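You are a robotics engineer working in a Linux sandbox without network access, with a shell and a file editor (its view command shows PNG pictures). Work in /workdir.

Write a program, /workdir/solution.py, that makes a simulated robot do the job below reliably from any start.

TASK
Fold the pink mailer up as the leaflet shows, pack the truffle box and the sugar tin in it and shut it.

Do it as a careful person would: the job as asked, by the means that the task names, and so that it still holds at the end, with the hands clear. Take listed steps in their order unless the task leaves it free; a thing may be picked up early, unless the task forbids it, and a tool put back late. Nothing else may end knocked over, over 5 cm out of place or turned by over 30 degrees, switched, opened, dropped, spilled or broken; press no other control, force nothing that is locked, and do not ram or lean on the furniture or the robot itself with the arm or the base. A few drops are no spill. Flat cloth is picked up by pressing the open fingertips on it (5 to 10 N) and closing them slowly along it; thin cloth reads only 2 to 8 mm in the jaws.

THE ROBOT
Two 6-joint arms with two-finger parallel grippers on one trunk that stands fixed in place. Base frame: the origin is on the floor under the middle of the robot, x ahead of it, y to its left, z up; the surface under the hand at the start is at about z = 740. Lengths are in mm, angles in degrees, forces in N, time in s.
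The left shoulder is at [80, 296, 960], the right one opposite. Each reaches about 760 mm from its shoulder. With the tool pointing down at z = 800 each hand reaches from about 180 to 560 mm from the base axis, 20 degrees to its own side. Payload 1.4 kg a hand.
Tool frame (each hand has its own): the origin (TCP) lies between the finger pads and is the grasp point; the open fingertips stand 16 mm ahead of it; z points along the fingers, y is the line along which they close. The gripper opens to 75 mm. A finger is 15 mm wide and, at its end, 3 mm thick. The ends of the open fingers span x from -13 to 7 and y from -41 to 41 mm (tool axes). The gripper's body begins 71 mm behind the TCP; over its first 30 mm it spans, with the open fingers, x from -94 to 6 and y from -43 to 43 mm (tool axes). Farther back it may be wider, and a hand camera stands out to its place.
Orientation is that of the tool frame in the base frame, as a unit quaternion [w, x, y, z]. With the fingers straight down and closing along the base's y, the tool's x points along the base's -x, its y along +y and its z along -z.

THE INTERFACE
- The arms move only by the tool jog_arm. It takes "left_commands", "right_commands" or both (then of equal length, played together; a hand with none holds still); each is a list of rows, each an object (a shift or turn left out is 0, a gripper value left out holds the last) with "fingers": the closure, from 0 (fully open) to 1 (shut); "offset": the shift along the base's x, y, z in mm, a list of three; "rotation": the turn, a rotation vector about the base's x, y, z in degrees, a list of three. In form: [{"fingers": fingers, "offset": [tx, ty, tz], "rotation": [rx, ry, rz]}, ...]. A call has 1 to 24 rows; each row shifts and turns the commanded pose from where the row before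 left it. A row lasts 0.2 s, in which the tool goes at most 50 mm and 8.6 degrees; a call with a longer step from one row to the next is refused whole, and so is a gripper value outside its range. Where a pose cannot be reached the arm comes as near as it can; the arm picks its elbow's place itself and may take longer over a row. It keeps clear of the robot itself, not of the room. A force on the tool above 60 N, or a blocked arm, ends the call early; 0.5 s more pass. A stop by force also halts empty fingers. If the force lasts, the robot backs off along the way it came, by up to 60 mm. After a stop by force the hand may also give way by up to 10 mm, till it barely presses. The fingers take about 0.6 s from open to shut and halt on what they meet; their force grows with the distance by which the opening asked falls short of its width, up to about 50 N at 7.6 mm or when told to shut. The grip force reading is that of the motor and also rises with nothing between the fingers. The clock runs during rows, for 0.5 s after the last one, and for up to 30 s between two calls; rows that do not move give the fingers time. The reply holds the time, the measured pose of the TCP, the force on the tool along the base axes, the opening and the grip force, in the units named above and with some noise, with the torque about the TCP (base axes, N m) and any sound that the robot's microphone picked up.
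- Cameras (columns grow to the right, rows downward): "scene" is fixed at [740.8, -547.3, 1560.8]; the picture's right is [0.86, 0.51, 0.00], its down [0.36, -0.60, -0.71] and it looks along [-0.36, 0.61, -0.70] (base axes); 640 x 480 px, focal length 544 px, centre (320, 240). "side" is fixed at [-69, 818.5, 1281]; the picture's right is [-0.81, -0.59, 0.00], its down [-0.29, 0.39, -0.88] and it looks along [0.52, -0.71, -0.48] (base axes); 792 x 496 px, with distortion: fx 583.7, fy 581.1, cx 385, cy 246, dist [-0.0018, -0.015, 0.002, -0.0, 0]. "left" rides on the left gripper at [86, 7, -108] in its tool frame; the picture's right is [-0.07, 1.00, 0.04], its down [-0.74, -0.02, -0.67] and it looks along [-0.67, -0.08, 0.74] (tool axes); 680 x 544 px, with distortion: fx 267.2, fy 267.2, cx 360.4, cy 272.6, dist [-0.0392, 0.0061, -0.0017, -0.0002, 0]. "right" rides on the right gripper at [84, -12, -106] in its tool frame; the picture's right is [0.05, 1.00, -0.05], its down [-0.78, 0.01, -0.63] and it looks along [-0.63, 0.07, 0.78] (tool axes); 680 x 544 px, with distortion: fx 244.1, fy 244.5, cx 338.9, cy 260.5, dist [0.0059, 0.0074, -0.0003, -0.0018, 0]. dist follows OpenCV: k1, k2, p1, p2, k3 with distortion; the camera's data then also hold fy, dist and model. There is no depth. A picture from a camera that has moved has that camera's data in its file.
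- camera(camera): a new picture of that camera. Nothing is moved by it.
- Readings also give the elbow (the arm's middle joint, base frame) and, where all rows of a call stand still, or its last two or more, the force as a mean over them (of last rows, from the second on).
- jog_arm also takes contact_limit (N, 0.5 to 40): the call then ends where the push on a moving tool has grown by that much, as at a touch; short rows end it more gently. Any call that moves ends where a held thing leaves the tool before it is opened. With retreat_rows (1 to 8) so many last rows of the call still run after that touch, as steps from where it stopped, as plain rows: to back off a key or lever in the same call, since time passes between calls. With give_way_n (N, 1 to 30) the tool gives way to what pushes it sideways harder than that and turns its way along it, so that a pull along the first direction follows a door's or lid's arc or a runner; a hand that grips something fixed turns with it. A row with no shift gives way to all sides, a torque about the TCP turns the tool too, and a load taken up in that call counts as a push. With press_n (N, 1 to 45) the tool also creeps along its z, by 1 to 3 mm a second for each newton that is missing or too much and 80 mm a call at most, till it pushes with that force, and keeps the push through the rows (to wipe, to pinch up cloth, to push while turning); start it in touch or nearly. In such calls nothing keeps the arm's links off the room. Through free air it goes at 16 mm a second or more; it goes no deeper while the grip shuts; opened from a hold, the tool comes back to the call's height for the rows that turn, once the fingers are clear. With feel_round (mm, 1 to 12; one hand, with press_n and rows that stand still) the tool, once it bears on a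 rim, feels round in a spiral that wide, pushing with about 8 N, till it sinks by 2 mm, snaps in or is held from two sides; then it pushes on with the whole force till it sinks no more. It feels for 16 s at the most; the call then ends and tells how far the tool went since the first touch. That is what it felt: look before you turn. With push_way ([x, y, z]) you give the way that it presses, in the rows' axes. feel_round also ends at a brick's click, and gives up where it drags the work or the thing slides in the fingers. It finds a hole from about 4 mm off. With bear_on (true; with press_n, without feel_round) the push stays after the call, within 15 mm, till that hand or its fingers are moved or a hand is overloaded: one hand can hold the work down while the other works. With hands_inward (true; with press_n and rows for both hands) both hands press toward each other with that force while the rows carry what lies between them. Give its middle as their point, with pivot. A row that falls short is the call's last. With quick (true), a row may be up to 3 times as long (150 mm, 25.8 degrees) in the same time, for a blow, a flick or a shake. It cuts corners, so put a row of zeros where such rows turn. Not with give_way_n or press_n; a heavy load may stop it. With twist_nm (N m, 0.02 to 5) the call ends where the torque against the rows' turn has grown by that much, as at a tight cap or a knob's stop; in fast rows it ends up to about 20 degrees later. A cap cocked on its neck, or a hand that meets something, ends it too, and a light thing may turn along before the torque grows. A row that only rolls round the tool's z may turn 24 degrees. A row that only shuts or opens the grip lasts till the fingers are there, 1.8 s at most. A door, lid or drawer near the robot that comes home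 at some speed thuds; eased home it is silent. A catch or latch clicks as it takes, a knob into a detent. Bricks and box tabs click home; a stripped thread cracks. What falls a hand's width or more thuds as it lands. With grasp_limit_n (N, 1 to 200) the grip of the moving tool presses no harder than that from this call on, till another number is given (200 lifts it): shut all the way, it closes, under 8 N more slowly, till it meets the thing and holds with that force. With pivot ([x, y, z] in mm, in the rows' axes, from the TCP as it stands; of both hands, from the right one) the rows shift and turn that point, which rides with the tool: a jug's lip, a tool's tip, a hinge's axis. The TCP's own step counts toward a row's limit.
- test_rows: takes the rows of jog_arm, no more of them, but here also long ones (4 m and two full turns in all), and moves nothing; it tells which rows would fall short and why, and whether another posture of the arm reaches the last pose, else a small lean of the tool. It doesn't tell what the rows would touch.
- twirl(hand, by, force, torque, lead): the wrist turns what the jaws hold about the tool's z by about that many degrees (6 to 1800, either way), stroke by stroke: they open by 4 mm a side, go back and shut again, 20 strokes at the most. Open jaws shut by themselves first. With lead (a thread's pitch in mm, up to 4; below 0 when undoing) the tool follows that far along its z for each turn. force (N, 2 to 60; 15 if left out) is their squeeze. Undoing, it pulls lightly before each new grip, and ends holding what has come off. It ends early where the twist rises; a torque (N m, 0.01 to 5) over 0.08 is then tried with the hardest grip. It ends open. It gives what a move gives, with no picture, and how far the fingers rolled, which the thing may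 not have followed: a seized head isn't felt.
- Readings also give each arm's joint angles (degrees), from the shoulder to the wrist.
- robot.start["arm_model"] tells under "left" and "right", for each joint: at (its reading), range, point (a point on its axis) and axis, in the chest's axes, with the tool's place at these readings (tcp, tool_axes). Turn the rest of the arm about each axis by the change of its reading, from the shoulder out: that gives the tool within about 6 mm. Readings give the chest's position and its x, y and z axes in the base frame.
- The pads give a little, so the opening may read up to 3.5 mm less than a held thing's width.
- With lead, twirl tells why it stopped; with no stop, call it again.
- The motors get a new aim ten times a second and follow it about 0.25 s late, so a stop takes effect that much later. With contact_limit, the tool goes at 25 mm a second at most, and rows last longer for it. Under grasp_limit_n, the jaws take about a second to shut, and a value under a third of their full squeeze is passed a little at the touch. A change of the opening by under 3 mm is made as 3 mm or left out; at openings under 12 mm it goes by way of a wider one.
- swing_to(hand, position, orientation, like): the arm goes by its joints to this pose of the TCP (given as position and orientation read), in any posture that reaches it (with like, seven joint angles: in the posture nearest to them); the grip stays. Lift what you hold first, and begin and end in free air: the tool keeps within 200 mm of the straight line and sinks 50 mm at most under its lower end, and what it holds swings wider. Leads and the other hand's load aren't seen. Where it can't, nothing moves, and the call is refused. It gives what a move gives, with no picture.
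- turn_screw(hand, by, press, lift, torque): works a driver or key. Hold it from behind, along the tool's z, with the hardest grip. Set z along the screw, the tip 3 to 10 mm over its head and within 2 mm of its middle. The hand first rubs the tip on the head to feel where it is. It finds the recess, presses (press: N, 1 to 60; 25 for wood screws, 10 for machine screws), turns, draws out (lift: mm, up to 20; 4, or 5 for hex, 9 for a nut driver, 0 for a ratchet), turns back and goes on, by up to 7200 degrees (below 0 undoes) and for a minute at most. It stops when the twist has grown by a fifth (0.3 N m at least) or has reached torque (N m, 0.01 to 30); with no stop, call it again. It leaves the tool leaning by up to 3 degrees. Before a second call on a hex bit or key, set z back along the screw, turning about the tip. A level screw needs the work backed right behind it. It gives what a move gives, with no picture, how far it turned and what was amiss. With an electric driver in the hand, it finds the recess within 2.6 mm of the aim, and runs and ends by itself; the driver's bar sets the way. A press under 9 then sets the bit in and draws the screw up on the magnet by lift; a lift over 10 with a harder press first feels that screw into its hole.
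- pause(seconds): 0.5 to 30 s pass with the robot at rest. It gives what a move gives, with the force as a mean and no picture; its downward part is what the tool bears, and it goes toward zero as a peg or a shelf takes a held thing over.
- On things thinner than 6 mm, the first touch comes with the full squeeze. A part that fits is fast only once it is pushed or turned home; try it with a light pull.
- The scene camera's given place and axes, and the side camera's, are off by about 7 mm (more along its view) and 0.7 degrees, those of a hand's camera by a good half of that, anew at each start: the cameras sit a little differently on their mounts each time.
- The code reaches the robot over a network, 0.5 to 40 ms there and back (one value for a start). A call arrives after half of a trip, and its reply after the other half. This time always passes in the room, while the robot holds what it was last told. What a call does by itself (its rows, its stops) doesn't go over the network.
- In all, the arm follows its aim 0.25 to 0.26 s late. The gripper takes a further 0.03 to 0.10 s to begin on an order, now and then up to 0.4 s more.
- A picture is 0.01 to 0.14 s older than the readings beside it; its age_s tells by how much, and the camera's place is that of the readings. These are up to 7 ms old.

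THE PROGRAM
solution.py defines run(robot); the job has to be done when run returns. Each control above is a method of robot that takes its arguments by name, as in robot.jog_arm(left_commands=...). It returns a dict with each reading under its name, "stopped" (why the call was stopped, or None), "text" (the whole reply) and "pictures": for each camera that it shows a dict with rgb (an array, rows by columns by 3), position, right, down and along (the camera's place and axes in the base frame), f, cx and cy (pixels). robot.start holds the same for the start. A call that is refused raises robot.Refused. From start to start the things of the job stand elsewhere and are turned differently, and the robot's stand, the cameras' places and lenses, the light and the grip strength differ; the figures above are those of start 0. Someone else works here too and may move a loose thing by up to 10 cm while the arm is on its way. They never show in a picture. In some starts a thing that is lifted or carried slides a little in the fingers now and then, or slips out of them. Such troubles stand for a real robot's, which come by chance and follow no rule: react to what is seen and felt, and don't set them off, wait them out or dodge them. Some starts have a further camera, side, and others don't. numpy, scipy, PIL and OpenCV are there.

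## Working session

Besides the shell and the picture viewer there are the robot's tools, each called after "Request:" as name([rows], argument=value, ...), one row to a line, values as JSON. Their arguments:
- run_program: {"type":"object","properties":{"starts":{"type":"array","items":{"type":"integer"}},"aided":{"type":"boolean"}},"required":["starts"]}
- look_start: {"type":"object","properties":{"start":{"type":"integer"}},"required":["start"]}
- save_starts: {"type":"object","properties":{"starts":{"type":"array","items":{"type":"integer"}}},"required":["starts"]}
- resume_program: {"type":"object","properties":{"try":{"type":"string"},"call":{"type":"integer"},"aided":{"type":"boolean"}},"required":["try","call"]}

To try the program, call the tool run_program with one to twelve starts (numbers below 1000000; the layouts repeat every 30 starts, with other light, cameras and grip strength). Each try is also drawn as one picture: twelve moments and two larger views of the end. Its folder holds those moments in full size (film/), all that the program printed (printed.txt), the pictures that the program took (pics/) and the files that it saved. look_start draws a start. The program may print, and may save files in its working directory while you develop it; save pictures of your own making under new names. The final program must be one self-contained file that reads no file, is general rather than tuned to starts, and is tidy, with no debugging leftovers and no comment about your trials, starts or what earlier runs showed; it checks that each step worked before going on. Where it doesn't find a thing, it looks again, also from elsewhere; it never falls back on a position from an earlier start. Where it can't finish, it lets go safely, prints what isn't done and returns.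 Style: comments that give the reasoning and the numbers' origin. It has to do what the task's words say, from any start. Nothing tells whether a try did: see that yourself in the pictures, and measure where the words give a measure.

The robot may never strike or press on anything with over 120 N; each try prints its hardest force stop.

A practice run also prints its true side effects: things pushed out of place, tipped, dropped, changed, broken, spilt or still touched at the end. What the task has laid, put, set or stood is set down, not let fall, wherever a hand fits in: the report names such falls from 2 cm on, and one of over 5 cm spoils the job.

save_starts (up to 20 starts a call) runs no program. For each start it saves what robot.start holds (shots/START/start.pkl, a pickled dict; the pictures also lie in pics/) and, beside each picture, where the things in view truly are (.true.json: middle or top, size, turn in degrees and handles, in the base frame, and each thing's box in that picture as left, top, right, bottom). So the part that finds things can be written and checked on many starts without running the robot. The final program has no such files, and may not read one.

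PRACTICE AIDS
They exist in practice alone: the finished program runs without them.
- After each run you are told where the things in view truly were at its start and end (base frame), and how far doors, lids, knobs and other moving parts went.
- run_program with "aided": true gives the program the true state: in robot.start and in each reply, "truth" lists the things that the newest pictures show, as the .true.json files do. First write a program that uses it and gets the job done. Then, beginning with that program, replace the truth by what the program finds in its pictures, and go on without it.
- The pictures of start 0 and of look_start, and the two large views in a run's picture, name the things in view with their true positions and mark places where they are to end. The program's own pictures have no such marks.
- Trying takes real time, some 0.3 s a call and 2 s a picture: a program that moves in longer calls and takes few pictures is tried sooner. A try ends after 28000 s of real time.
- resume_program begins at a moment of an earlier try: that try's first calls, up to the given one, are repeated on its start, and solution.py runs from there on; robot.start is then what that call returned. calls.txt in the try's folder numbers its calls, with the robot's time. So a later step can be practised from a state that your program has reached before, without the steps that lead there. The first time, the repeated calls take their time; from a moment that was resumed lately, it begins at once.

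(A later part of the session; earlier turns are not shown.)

View /workdir/dev/m.png

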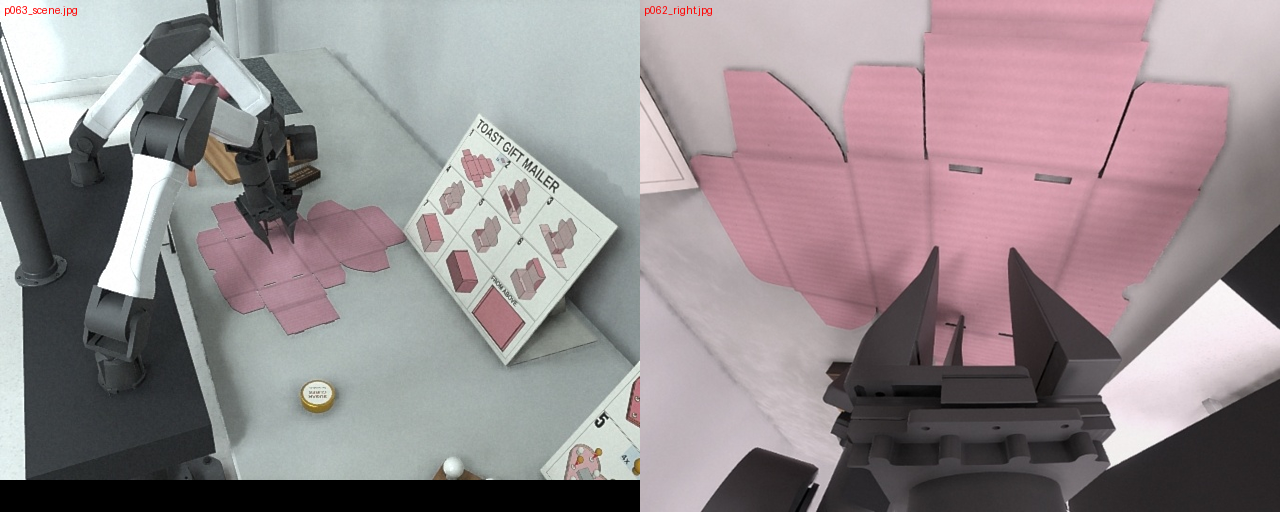

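```bash
cd /workdir; ls; ls src dev; wc -l src/*.py
```

```text
__pycache__
dev
pics
runs
shots
solution.py
src
start0
dev:
all.py
cal1.py
cam.py
cfit.py
e.py
e_cal.py
e_scoop.py
ed.py
fake.py
g.py
geo.py
harness.py
hr.py
k0.py
leaf.png
lib0.py
lib1.py
m.png
mk.sh
mont.py
rect.png
rect.py
sheet0.png
sheet1.png
t.py
tab.py
top.py
use.py
vis0.py

src:
a_geometry.py
b_mailer.py
c_vision.py
d_calibration.py
e_motion.py
g_survey.py
i_flaps.py
  154 src/a_geometry.py
  112 src/b_mailer.py
  187 src/c_vision.py
   84 src/d_calibration.py
  267 src/e_motion.py
   93 src/g_survey.py
  115 src/i_flaps.py
 1012 total
```

```bash
cd /workdir; cat src/a_geometry.py src/b_mailer.py
```

```text
"""Fold the pink mailer, pack the truffle box and the sugar tin, and shut it."""
import itertools
import math

import cv2
import numpy as np
from scipy.ndimage import map_coordinates
from scipy.optimize import least_squares
from scipy.spatial.distance import cdist
from scipy.spatial.transform import Rotation

# ------------------------------------------------------------------------------------------------
# Geometry.  Millimetres, degrees and newtons throughout; a pose is a 4 x 4 matrix.
# ------------------------------------------------------------------------------------------------


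class Trouble(Exception):
    """A step did not work out.  The text says what was seen or felt."""


def vec(*values):
    return np.array(values, float)


EX, EY, EZ = np.eye(3)
norm = np.linalg.norm


def unit(v):
    return np.asarray(v, float) / norm(v)


def sin(angle):
    return math.sin(math.radians(angle))


def cos(angle):
    return math.cos(math.radians(angle))


def wrap(angle):
    return (angle + 180) % 360 - 180


def heading(v):
    return math.degrees(math.atan2(v[1], v[0]))


def rot_x(a):
    return vec([1, 0, 0], [0, cos(a), -sin(a)], [0, sin(a), cos(a)])


def rot_y(a):
    return vec([cos(a), 0, sin(a)], [0, 1, 0], [-sin(a), 0, cos(a)])


def rot_z(a):
    return vec([cos(a), -sin(a), 0], [sin(a), cos(a), 0], [0, 0, 1])


def rot(rotvec):
    return cv2.Rodrigues(np.radians(np.asarray(rotvec, float)))[0]


def rotvec_of(axes):
    return Rotation.from_matrix(axes).as_rotvec(degrees=True)


def pose_of(axes, origin):
    pose = np.eye(4)
    pose[:3, :3], pose[:3, 3] = axes, origin
    return pose


def inverse(pose):
    return pose_of(pose[:3, :3].T, -pose[:3, :3].T @ pose[:3, 3])


def place(pose, points):
    return np.asarray(points, float) @ pose[:3, :3].T + pose[:3, 3]


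def motion(change, about):
    """The rigid motion that turns by change[3:] about a point and shifts by change[:3]."""
    turn = rot(change[3:])
    return pose_of(turn, about - turn @ about + change[:3])


def change_between(first, second):
    return np.r_[second[:3, 3] - first[:3, 3], rotvec_of(second[:3, :3] @ first[:3, :3].T)]


def steps(first, last, size):
    """Evenly spaced values from first to last, at most `size` apart."""
    return np.linspace(first, last, int(math.ceil(np.abs(np.subtract(last, first)).max() / size)) + 1)


# ------------------------------------------------------------------------------------------------
# The arm's chain.  Link lengths and ranges are those of robot.start["arm_model"], written with one
# sign convention for both arms; the ranges are 2 degrees short of the stops.
# ------------------------------------------------------------------------------------------------

SIDES = {"left": -1, "right": 1}
JOINT_LOW = vec(-148, -88, 2, -88, -88, -118)
JOINT_HIGH = vec(148, 118, 175, 88, 88, 118)
UPPER_ARM, FOREARM, WRIST_LINK = 264.0, vec(245, 0, 60), 74.0
TCP_FROM_WRIST = vec(166.3, 0, -44)
TOOL_IN_FLANGE = vec([0, 0, 1], [0, 1, 0], [-1, 0, 0])


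def arm_root(side):
    return vec(60, -300 * SIDES[side], 960)


def link_poses(side, q):
    """Poses of upper arm, forearm, wrist link, flange and tool."""
    axes = rot_z(q[0])
    upper = pose_of(axes @ rot_y(q[1]), arm_root(side) + 20 * axes[:, 0])
    fore = upper @ pose_of(rot_y(q[2] - 90), UPPER_ARM * EZ)
    wrist = fore @ pose_of(rot_y(q[3]), FOREARM)
    flange = wrist @ pose_of(rot_z(q[4]) @ rot_x(q[5]), WRIST_LINK * EX)
    return upper, fore, wrist, flange, flange @ pose_of(TOOL_IN_FLANGE, TCP_FROM_WRIST)


def tool_pose(side, q):
    return link_poses(side, q)[-1]


def solve_joints(side, pose):
    """Joint angles for a tool pose, and the room left to the nearest limit (below 0: out of reach)."""
    flange = pose[:3, :3] @ TOOL_IN_FLANGE.T
    wrist = pose[:3, 3] - flange @ TCP_FROM_WRIST - arm_root(side)
    swing = heading(wrist)
    local = rot_z(-swing) @ flange
    pitch = math.atan2(-local[2, 0], local[0, 0])
    out = math.hypot(wrist[0], wrist[1]) - 20 - WRIST_LINK * math.cos(pitch)
    up = wrist[2] + WRIST_LINK * math.sin(pitch)
    fore, span = math.hypot(FOREARM[0], FOREARM[2]), math.hypot(out, up)
    bend = math.acos(max(-1, min(1, (span ** 2 - UPPER_ARM ** 2 - fore ** 2) / (2 * UPPER_ARM * fore))))
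    shoulder = math.atan2(out, up) - math.atan2(fore * math.sin(bend), UPPER_ARM + fore * math.cos(bend))
    elbow = bend + math.atan2(FOREARM[2], FOREARM[0])
    q = np.degrees([math.radians(swing), shoulder, elbow, pitch - shoulder - elbow + math.pi / 2,
                    math.asin(max(-1, min(1, local[1, 0]))), math.atan2(-local[1, 2], local[1, 1])])
    return q, min((q - JOINT_LOW).min(), (JOINT_HIGH - q).min(), (UPPER_ARM + fore - span) / 2)


def levers(side, q, at):
    """Torque on each joint (N m) for 1 N along each base axis at a point of the tool: 6 x 3."""
    upper, fore, wrist, flange, tool = link_poses(side, q)
    axes = vec(EZ, upper[:3, 1], upper[:3, 1], upper[:3, 1], wrist[:3, 2], flange[:3, 0])
    pivots = vec(arm_root(side), upper[:3, 3], fore[:3, 3], wrist[:3, 3], flange[:3, 3], flange[:3, 3])
    return np.cross(axes, place(tool, at) - pivots) / 1000


# ------------------------------------------------------------------------------------------------
# The mailer.  Its frame lies in the middle of the base panel, half way through the card: x to the
# right, y toward the lid.  The outline is measured from pictures of the flat blank.
# ------------------------------------------------------------------------------------------------

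HALF_CARD = 1.5
WALL_Y, LID_Y, TUCK_Y, TUCK_END = 59.0, 126.2, 240.8, 301.0
EAR_X, EAR_END, WING_X, WING_END = 90.0, 146.0, 82.0, 141.0
OUTER_X, TOP_X, INNER_X, INNER_END = 93.3, 160.2, 167.1, 233.0


class Panel:
    """A convex piece of the blank, in the flat blank's coordinates.  Its first side is its crease;
    `sides` marks each side as a cut edge (c), a fold (f) or of no use to the cameras (-)."""

    def __init__(self, name, parent, corners, sides, mirror=(1, 1)):
        self.name, self.parent, self.sides = name, parent, sides
        self.corners = np.c_[vec(*corners) * mirror, np.zeros(len(corners))]
        along = np.roll(self.corners, -1, 0) - self.corners
        outward = np.cross(along, EZ) / norm(along, axis=1)[:, None]
        self.outward = outward * np.sign(outward[0] @ (self.corners[0] - self.corners.mean(0)))
        self.limits = (self.outward * self.corners).sum(1)
        self.axis = np.cross(EZ, self.outward[0])

    def beyond(self, points):
        """How far points of the flat blank lie outside this panel's outline."""
        return (points @ self.outward.T - self.limits).max(-1)


def cut_panels():
    def strip(half_width, near, far):
        return [(-half_width, near), (half_width, near), (half_width, far), (-half_width, far)]

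    def side_strip(near, far, near_half, far_half):
        return [(near, -near_half), (near, near_half), (far, far_half), (far, -far_half)]

    ear = [(EAR_X, 124), (EAR_X, 61.5), (143, 61.5), (EAR_END, 66), (EAR_END, 108), (121, 122)]
    wing = [(WING_X, 234), (WING_X, 127), (100, 133), (115, 144), (130, 160.5), (WING_END, 177.5), (WING_END, 213)]
    tuck = [(-78, TUCK_Y), (78, TUCK_Y), (78, 281), (72, 295), (56, TUCK_END),
            (-56, TUCK_END), (-72, 295), (-78, 281)]
    panels = [Panel("base", None, strip(OUTER_X, -WALL_Y, WALL_Y), "ffff"),
              Panel("front wall", "base", strip(EAR_X, -WALL_Y, -125.5), "ffcf"),
              Panel("back wall", "base", strip(EAR_X, WALL_Y, LID_Y), "ffff"),
              Panel("lid", "back wall", strip(WING_X, LID_Y, TUCK_Y), "ffff"),
              Panel("tuck flap", "lid", tuck, "fc--c--c")]
    for side, sign in SIDES.items():
        panels += [
            Panel(f"{side} front ear", "front wall", ear, "fc-ccc", (sign, -1)),
            Panel(f"{side} back ear", "back wall", ear, "fc-ccc", (sign, 1)),
            Panel(f"{side} outer wall", "base", side_strip(OUTER_X, TOP_X, 60.4, 60.4), "fcfc", (sign, 1)),
            Panel(f"{side} wall top", f"{side} outer wall", side_strip(TOP_X, INNER_X, 58, 56), "f-f-", (sign, 1)),
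            Panel(f"{side} inner wall", f"{side} wall top", side_strip(INNER_X, INNER_END, 56, 53), "fccc", (sign, 1)),
            Panel(f"{side} lid wing", "lid", wing, "fcccccc", (sign, 1))]
    return panels


PANELS = cut_panels()
INDEX = {panel.name: i for i, panel in enumerate(PANELS)}


def hangs_on(name, crease):
    return name is not None and (name == crease or hangs_on(PANELS[INDEX[name]].parent, crease))


class Mailer:
    """Where the mailer is and how far each crease is folded."""

    def __init__(self, pose, angles=None):
        self.pose = pose
        self.angles = {panel.name: 0.0 for panel in PANELS[1:]} | (angles or {})
        self.frames = [pose]
        for panel in PANELS[1:]:
            fold = motion(np.r_[0, 0, 0, panel.axis * self.angles[panel.name]], panel.corners[0])
            self.frames.append(self.frames[INDEX[panel.parent]] @ fold)
        self.axes, self.middle = pose[:3, :3], pose[:3, 3]

    def folded(self, angles):
        return Mailer(self.pose, self.angles | angles)

    def moved(self, pose):
        return Mailer(pose, self.angles)

    def frame(self, name):
        """Takes a point of the flat blank to where it is now on that panel."""
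        return self.frames[INDEX[name]]

    def point(self, x, y, z, on="base"):
        return place(self.frame(on), (x, y, z))

    def way(self, x, y, z, on="base"):
        return self.frame(on)[:3, :3] @ vec(x, y, z)

    def first_hit(self, eye, rays):
        """For rays from one point: the panel that each meets first (-1: none) and at what multiple of it."""
        nearest, which = np.full(len(rays), np.inf), np.full(len(rays), -1)
        for i, (panel, frame) in enumerate(zip(PANELS, self.frames)):
            start, way = (eye - frame[:3, 3]) @ frame[:3, :3], rays @ frame[:3, :3]
            reach = (math.copysign(HALF_CARD, start[2]) - start[2]) / (way[:, 2] + 1e-12)
            hit = (reach > 0) & (reach < nearest) & (panel.beyond(start + way * reach[:, None]) < 0.3)
            nearest[hit], which[hit] = reach[hit], i
        return which, nearest

    def distance(self, points, skip=()):
        """Distance from each point to the card, leaving out the named panels."""
        nearest = np.full(len(points), np.inf)
        for panel, frame in zip(PANELS, self.frames):
            if panel.name not in skip:
                local = (points - frame[:3, 3]) @ frame[:3, :3]
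                nearest = np.minimum(nearest, np.hypot(np.maximum(panel.beyond(local), 0), local[:, 2]))
        return nearest - HALF_CARD
```

```bash
cd /workdir; cat src/c_vision.py src/d_calibration.py
```

```text
# ------------------------------------------------------------------------------------------------
# Seeing the mailer.
# ------------------------------------------------------------------------------------------------


def disc(radius):
    return cv2.getStructuringElement(cv2.MORPH_ELLIPSE, (2 * radius + 1,) * 2)


def sample(image, pixels, outside=np.nan):
    return map_coordinates(image, [pixels[..., 1], pixels[..., 0]], np.float32, order=1, cval=outside)


class View:
    """A picture with its camera.  `pose` may be off by about `doubt`, turning about `anchor`."""

    def __init__(self, picture):
        axes = rot(rotvec_of(np.c_[picture["right"], picture["down"], picture["along"]]))
        self.pose = pose_of(axes, picture["position"])
        self.anchor, self.doubt = self.pose[:3, 3], vec(7, 7, 7, 0.7, 0.7, 0.7)
        self.focal = vec(picture["f"], picture.get("fy") or picture["f"])
        self.centre = vec(picture["cx"], picture["cy"])
        self.distortion = np.zeros(5) if picture.get("dist") is None else vec(*picture["dist"])

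        # Every camera has its own colour cast.  Table, walls and floor are grey, and the least red of
        # what is bright, so they give the white balance.
        rgb = cv2.GaussianBlur(np.asarray(picture["rgb"], np.float32), (0, 0), 0.6) + 1
        bright = rgb[rgb[..., 1] > 0.6 * np.percentile(rgb[..., 1], 90)]
        ratio = bright[:, 0] / bright[:, 1]
        self.rgb = rgb / np.median(bright[ratio < np.percentile(ratio, 10) * 1.08], 0)
        red, green, blue = np.moveaxis(self.rgb, -1, 0)
        self.redness = red - green
        self.pink = np.clip(self.redness / (red + 0.2) * 10 - 0.4, 0, 1) * (blue > 0.88 * green)
        dark = ((red < 0.55) & (self.pink < 0.5)).astype(np.uint8)
        self.hidden = cv2.dilate(cv2.morphologyEx(dark, cv2.MORPH_OPEN, disc(5)), disc(3))

    @property
    def eye(self):
        return self.pose[:3, 3]

    def pixels(self, points):
        local = (points - self.eye) @ self.pose[:3, :3]
        depth = np.maximum(local[..., 2], 0.45 * norm(local, axis=-1))
        x, y = local[..., 0] / depth, local[..., 1] / depth
        k1, k2, p1, p2, k3 = self.distortion
        r2 = x * x + y * y
        gain = 1 + r2 * (k1 + r2 * (k2 + r2 * k3))
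        flat = np.stack([x * gain + 2 * p1 * x * y + p2 * (r2 + 2 * x * x),
                         y * gain + 2 * p2 * x * y + p1 * (r2 + 2 * y * y)], -1)
        return np.where((depth == local[..., 2])[..., None], self.centre + self.focal * flat, -1000)

    def rays(self, pixels):
        lens = vec([self.focal[0], 0, self.centre[0]], [0, self.focal[1], self.centre[1]], EZ)
        flat = cv2.undistortPoints(np.asarray(pixels, float).reshape(-1, 1, 2), lens, self.distortion)[:, 0]
        return np.c_[flat, np.ones(len(flat))] @ self.pose[:3, :3].T

    def on_level(self, pixels, height):
        rays = self.rays(pixels)
        return self.eye + rays * ((height - self.eye[2]) / np.minimum(rays[:, 2:], -1e-3))

    def shows(self, points):
        return sample(self.hidden, self.pixels(points), 1) < 0.5


MAP_CELL = 4.0
MAP_CORNER = vec(0, -700)
MAP_SHAPE = (250, 350)


def map_points(height):
    """The cells of a map of the table, as points at this height."""
    cells = np.moveaxis(np.indices(MAP_SHAPE), 0, -1) * MAP_CELL + MAP_CORNER
    return np.dstack([cells, np.full(MAP_SHAPE, height)])


def search_blank(views, height, yaws=range(-180, 180, 3)):
    """Matches the flat blank's shape against the pink on the table.  Gives its pose and a score up to 1."""
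    points = map_points(height)
    votes = sum(np.nan_to_num(2 * sample(v.pink, v.pixels(points)) - 1) * v.shows(points) for v in views)
    radius = int(330 / MAP_CELL)
    votes = np.pad(np.clip(votes, -1, 1).astype(np.float32), radius)
    cells = (np.indices((2 * radius + 1,) * 2) - radius) * MAP_CELL
    flat = np.dstack([*cells, 0 * cells[0]])
    inside = (np.min([panel.beyond(flat) for panel in PANELS], 0) < 1).astype(np.float32)
    shape = 2 * inside - cv2.dilate(inside, disc(7))
    best = (-1, None)
    for yaw in yaws:
        turned = cv2.warpAffine(shape, cv2.getRotationMatrix2D((radius, radius), float(yaw), 1), shape.shape)
        _, score, _, (column, row) = cv2.minMaxLoc(cv2.matchTemplate(votes, turned, cv2.TM_CCORR))
        if score > best[0]:
            best = score, pose_of(rot_z(yaw), [*(MAP_CORNER + vec(row, column) * MAP_CELL), height])
    return best[1], best[0] / np.abs(shape).sum()


def outline_samples():
    """Points every 4 mm along the panels' sides: panel number, place, outward normal, is it a cut."""
    rows = []
    for i, panel in enumerate(PANELS):
        for kind, start, end, outward in zip(panel.sides, panel.corners, np.roll(panel.corners, -1, 0), panel.outward):
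            for point in steps(start, end, 4)[1:-1] if kind != "-" else ():
                in_notch = point[1] < -120 and abs(point[0]) < 14
                at_tab = abs(point[0]) == INNER_END and 15 < abs(point[1]) < 46
                if not in_notch and not at_tab:
                    rows.append((i, point, outward, kind == "c"))
    return [np.array(column) for column in zip(*rows)]


OUTLINE = outline_samples()


def expected_edges(view, mailer, only=None):
    """Where pink should end in this view: against the room, or at a cut face, which is not pink.
    Gives panel numbers, points, pixels and the outward normals in the picture."""
    number, flat, outward, is_cut = (column if only is None else column[only] for column in OUTLINE)
    frames = np.array(mailer.frames)[number]
    points = np.einsum("nij,nj->ni", frames[:, :3, :3], flat) + frames[:, :3, 3]
    outward = np.einsum("nij,nj->ni", frames[:, :3, :3], outward)
    distance = norm(view.eye - points, axis=1)
    to_eye = (view.eye - points) / distance[:, None]
    facing = (frames[:, :3, 2] * to_eye).sum(1)
    points = points + frames[:, :3, 2] * (HALF_CARD * np.sign(facing))[:, None]
    sideways = np.cross(np.cross(frames[:, :3, 2], outward), to_eye)
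    sideways *= (np.sign((sideways * outward).sum(1)) / (norm(sideways, axis=1) + 1e-9))[:, None]
    probes = np.r_[points - 2 * outward, points + 4 * sideways]
    within, behind = np.split(mailer.first_hit(view.eye, probes - view.eye)[0], 2)
    cut_pixels = 2 * HALF_CARD * (outward * to_eye).sum(1) * view.focal[0] / distance
    keep = (within == number) & (np.abs(facing) > 0.1) & view.shows(points)
    keep &= (behind < 0) | is_cut & (cut_pixels > 1.2) & (mailer.distance(points + 4 * outward) > 1)
    points, pixels = points[keep], view.pixels(points[keep])
    along = view.pixels(points + np.cross(frames[:, :3, 2], outward)[keep]) - pixels
    normals = along[:, ::-1] * vec(1, -1) / (norm(along, axis=1)[:, None] + 1e-9)
    normals *= np.sign(((view.pixels(points + sideways[keep]) - pixels) * normals).sum(1))[:, None]
    return number[keep], points, pixels, normals


def edge_offsets(view, pixels, normals, reach):
    """How many pixels along each normal the pink really ends; nan where it does not within reach."""
    offsets = np.arange(-reach.max(initial=0) - 2, reach.max(initial=0) + 2.01, 0.25)
    line = pixels[:, None] + normals[:, None] * offsets[:, None]
    redness, offsets = sample(view.redness, line), offsets[5:-5]
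    drop = np.nan_to_num(redness[:, :-10] - redness[:, 10:]) * (sample(view.hidden, line[:, 5:-5], 1) < 0.5)
    drop *= (np.abs(offsets) <= reach[:, None] + 0.5) & (drop > 0.3 * np.nan_to_num(redness[:, :-10]))
    best = (drop * (1 - 0.3 * (offsets / np.maximum(reach[:, None], 8)) ** 2)).argmax(1)
    found = (drop[np.arange(len(best)), best] > 0.04) & (np.abs(offsets[best]) <= reach)
    return np.where(found, offsets[best], np.nan)


def fit_mailer(views, guess, shift, creases=None):
    """Refines the mailer's place on the table (off by about `shift`), the creases named with their
    uncertainties, and the views' poses, until the model's edges lie on those in the pictures.
    Gives the mailer and the share of its expected edges that were found."""
    creases = creases or {}
    first_view = 3 + len(creases)
    prior = np.r_[shift, shift, shift / 2.5, list(creases.values()), np.concatenate([v.doubt for v in views])]
    carried = np.array([[hangs_on(panel.name, name) for panel in PANELS] for name in creases])
    given = [view.pose for view in views]
    change, mailer = np.zeros(len(prior)), guess
    for trust in (2.5, 1.5, 0.9, 0.5, 0.25, 0.1, 0, 0):
        slopes, misses, reaches = [], [], []
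        for k, view in enumerate(views):
            number, points, pixels, normals = expected_edges(view, mailer)
            pull = np.stack([((view.pixels(points + e) - pixels) * normals).sum(1) for e in (EX, EY, EZ)], 1)
            slope = np.zeros((len(points), len(prior)))
            slope[:, :2], slope[:, 2] = pull[:, :2], np.radians(np.cross(points - mailer.middle, pull)[:, 2])
            for j, name in enumerate(creases):
                panel = PANELS[INDEX[name]]
                turning = np.cross(points - mailer.point(*panel.corners[0], on=name), pull)
                slope[:, 3 + j] = np.radians(turning @ mailer.way(*panel.axis, on=name)) * carried[j][number]
            slope[:, first_view + 6 * k:][:, :6] = -np.c_[pull, np.radians(np.cross(points - view.anchor, pull))]
            reaches.append(np.clip(trust * norm(slope * prior, axis=1), 2.5, 40))
            misses.append(edge_offsets(view, pixels, normals, reaches[-1]))
            slopes.append(slope)
        found = np.isfinite(np.concatenate(misses))
        slope, miss, reach = (np.concatenate(parts)[found] for parts in (slopes, misses, reaches))
        step = np.zeros(len(prior))
        for _ in range(5):
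            weight = 0.3 / (1 + ((miss - slope @ step) / (0.3 * reach)) ** 2) / (reach / 2.5)
            step = np.linalg.solve(slope.T * weight @ slope + np.diag(prior ** -2.0),
                                   slope.T @ (weight * miss) - change / prior ** 2)
        change += step
        mailer = Mailer(motion(vec(*change[:2], 0, 0, 0, change[2]), guess.middle) @ guess.pose,
                        guess.angles | {name: guess.angles[name] + change[3 + j] for j, name in enumerate(creases)})
        for k, view in enumerate(views):
            view.pose = motion(change[first_view + 6 * k:][:6], view.anchor) @ given[k]
    return mailer, (np.abs(miss) < 1.5).sum() / (len(found) + 5)


# ------------------------------------------------------------------------------------------------
# Calibration.  The joints read some degrees off and the cameras sit some millimetres off, anew at
# each start.  The flat blank is a known pattern, so pictures of it from several postures give both.
# ------------------------------------------------------------------------------------------------

HAND_WEIGHT, HAND_CENTRE = 10.0, vec(-35, 0, -110)
TIP_CORNER = vec(6.5, 1.7, 15.7)  # The fingertip's corner that the camera sees; y from the finger's inner face.


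class Calibration:
    """Joint offsets, the links' give (degrees per N m) and the mounting errors of camera and arm."""

    USUAL = np.r_[np.zeros(6), 0.05, 0.05, 0.1, 0.8, 0.8, 0.8, np.zeros(12)]
    SPREAD = np.r_[[2.5] * 6, 0.02, 0.04, 0.04, 0.2, 0.2, 0.2, 3, 3, 3, 0.4, 0.4, 0.4, 5, 4, 3, 0.6, 0.6, 0.1]

    def __init__(self, side, values=USUAL):
        self.side, self.values = side, values
        self.offsets, self.give = values[:6], values[6:12]
        self.root = motion(values[18:], arm_root(side))

    def joint_error(self, q, force=(0, 0, 0), at=(0, 0, 0)):
        """True less read joint angles, while the tool point `at` pushes with this force."""
        torque = levers(self.side, q, HAND_CENTRE) @ (HAND_WEIGHT * EZ) + levers(self.side, q, at) @ force
        return self.offsets - self.give * torque

    def mount(self, nominal):
        return motion(self.values[12:18], nominal[:3, 3]) @ nominal


def tip_corners(gap):
    return vec(TIP_CORNER + gap / 2 * EY, (TIP_CORNER + gap / 2 * EY) * vec(1, -1, 1))


def fingertip_directions(views):
    """Where the two fingertips are seen, in camera axes.  They are what stays dark in all of a hand's pictures."""
    view, zoom, half = views[0], 4, 32
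    brightness = np.percentile([v.rgb[..., 0] for v in views], 75, axis=0).astype(np.float32)
    tool = view.pose @ inverse(view.mount)
    found = []
    for corner in tip_corners(view.gap):
        tip, shaft = view.pixels(place(tool, [corner, corner + vec(-5, 2 * np.sign(corner[1]), -15)]))
        patch = cv2.resize(cv2.getRectSubPix(brightness, (2 * half + 1,) * 2, tuple(tip)), None, fx=zoom, fy=zoom)
        labels = cv2.connectedComponents((patch < np.percentile(patch, [2, 70]).mean()).astype(np.uint8))[1]
        finger = np.argwhere(labels == np.bincount(labels[labels > 0]).argmax())[:, ::-1]
        reach = finger @ unit(tip - shaft)
        found.append(tip + (finger[reach > reach.max() - 2].mean(0) + 0.5) / zoom - 0.5 - half)
    return (view.rays(found) @ view.pose[:3, :3])[:, :2]


def calibrate(views, touches, blank):
    """From hand views fitted to the blank at the pose `blank`: both arms' calibrations, the blank's true
    pose and the median miss at the tool."""
    by_side = {side: [view for view in views if view.side == side] for side in SIDES}
    tips = {side: fingertip_directions(own) for side, own in by_side.items() if len(own) > 3}

    def unpack(x):
        arms = {side: Calibration(side, values) for side, values in zip(SIDES, np.split(x[4:], 2))}
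        return arms, motion(vec(*x[:3], 0, 0, x[3]), blank[:3, 3]) @ blank

    def misses(arms, true_blank):
        return np.array([change_between(
            arms[v.side].root @ tool_pose(v.side, v.joints + arms[v.side].joint_error(v.joints)),
            true_blank @ inverse(blank) @ v.pose @ inverse(arms[v.side].mount(v.mount))) for v in views])

    def residuals(x):
        arms, true_blank = unpack(x)
        # What no model explains is the joints' play: about 1 mm and 0.3 degrees at the tool.
        parts = [(misses(arms, true_blank) / vec(1, 1, 1, 0.3, 0.3, 0.3)).ravel()]
        for side, arm in arms.items():
            parts.append((arm.values - arm.USUAL) / arm.SPREAD)
            if side in tips:
                view = by_side[side][0]
                seen = place(inverse(arm.mount(view.mount)), tip_corners(view.gap))
                parts.append((seen[:, :2] / seen[:, 2:] - tips[side]).ravel() * view.focal[0])
        for view in touches:
            tool = inverse(blank) @ view.pose @ inverse(arms[view.side].mount(view.mount))
            parts.append((place(tool, TIP_CORNER * vec(1, 0, 1))[2:] - HALF_CARD) / 0.25)
        return np.concatenate(parts)

    arms, true_blank = unpack(least_squares(residuals, np.r_[np.zeros(4), Calibration.USUAL, Calibration.USUAL],
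                                            loss="soft_l1", f_scale=2, max_nfev=12).x)
    return arms, true_blank, np.median(norm(misses(arms, true_blank)[:, :3], axis=1))
```

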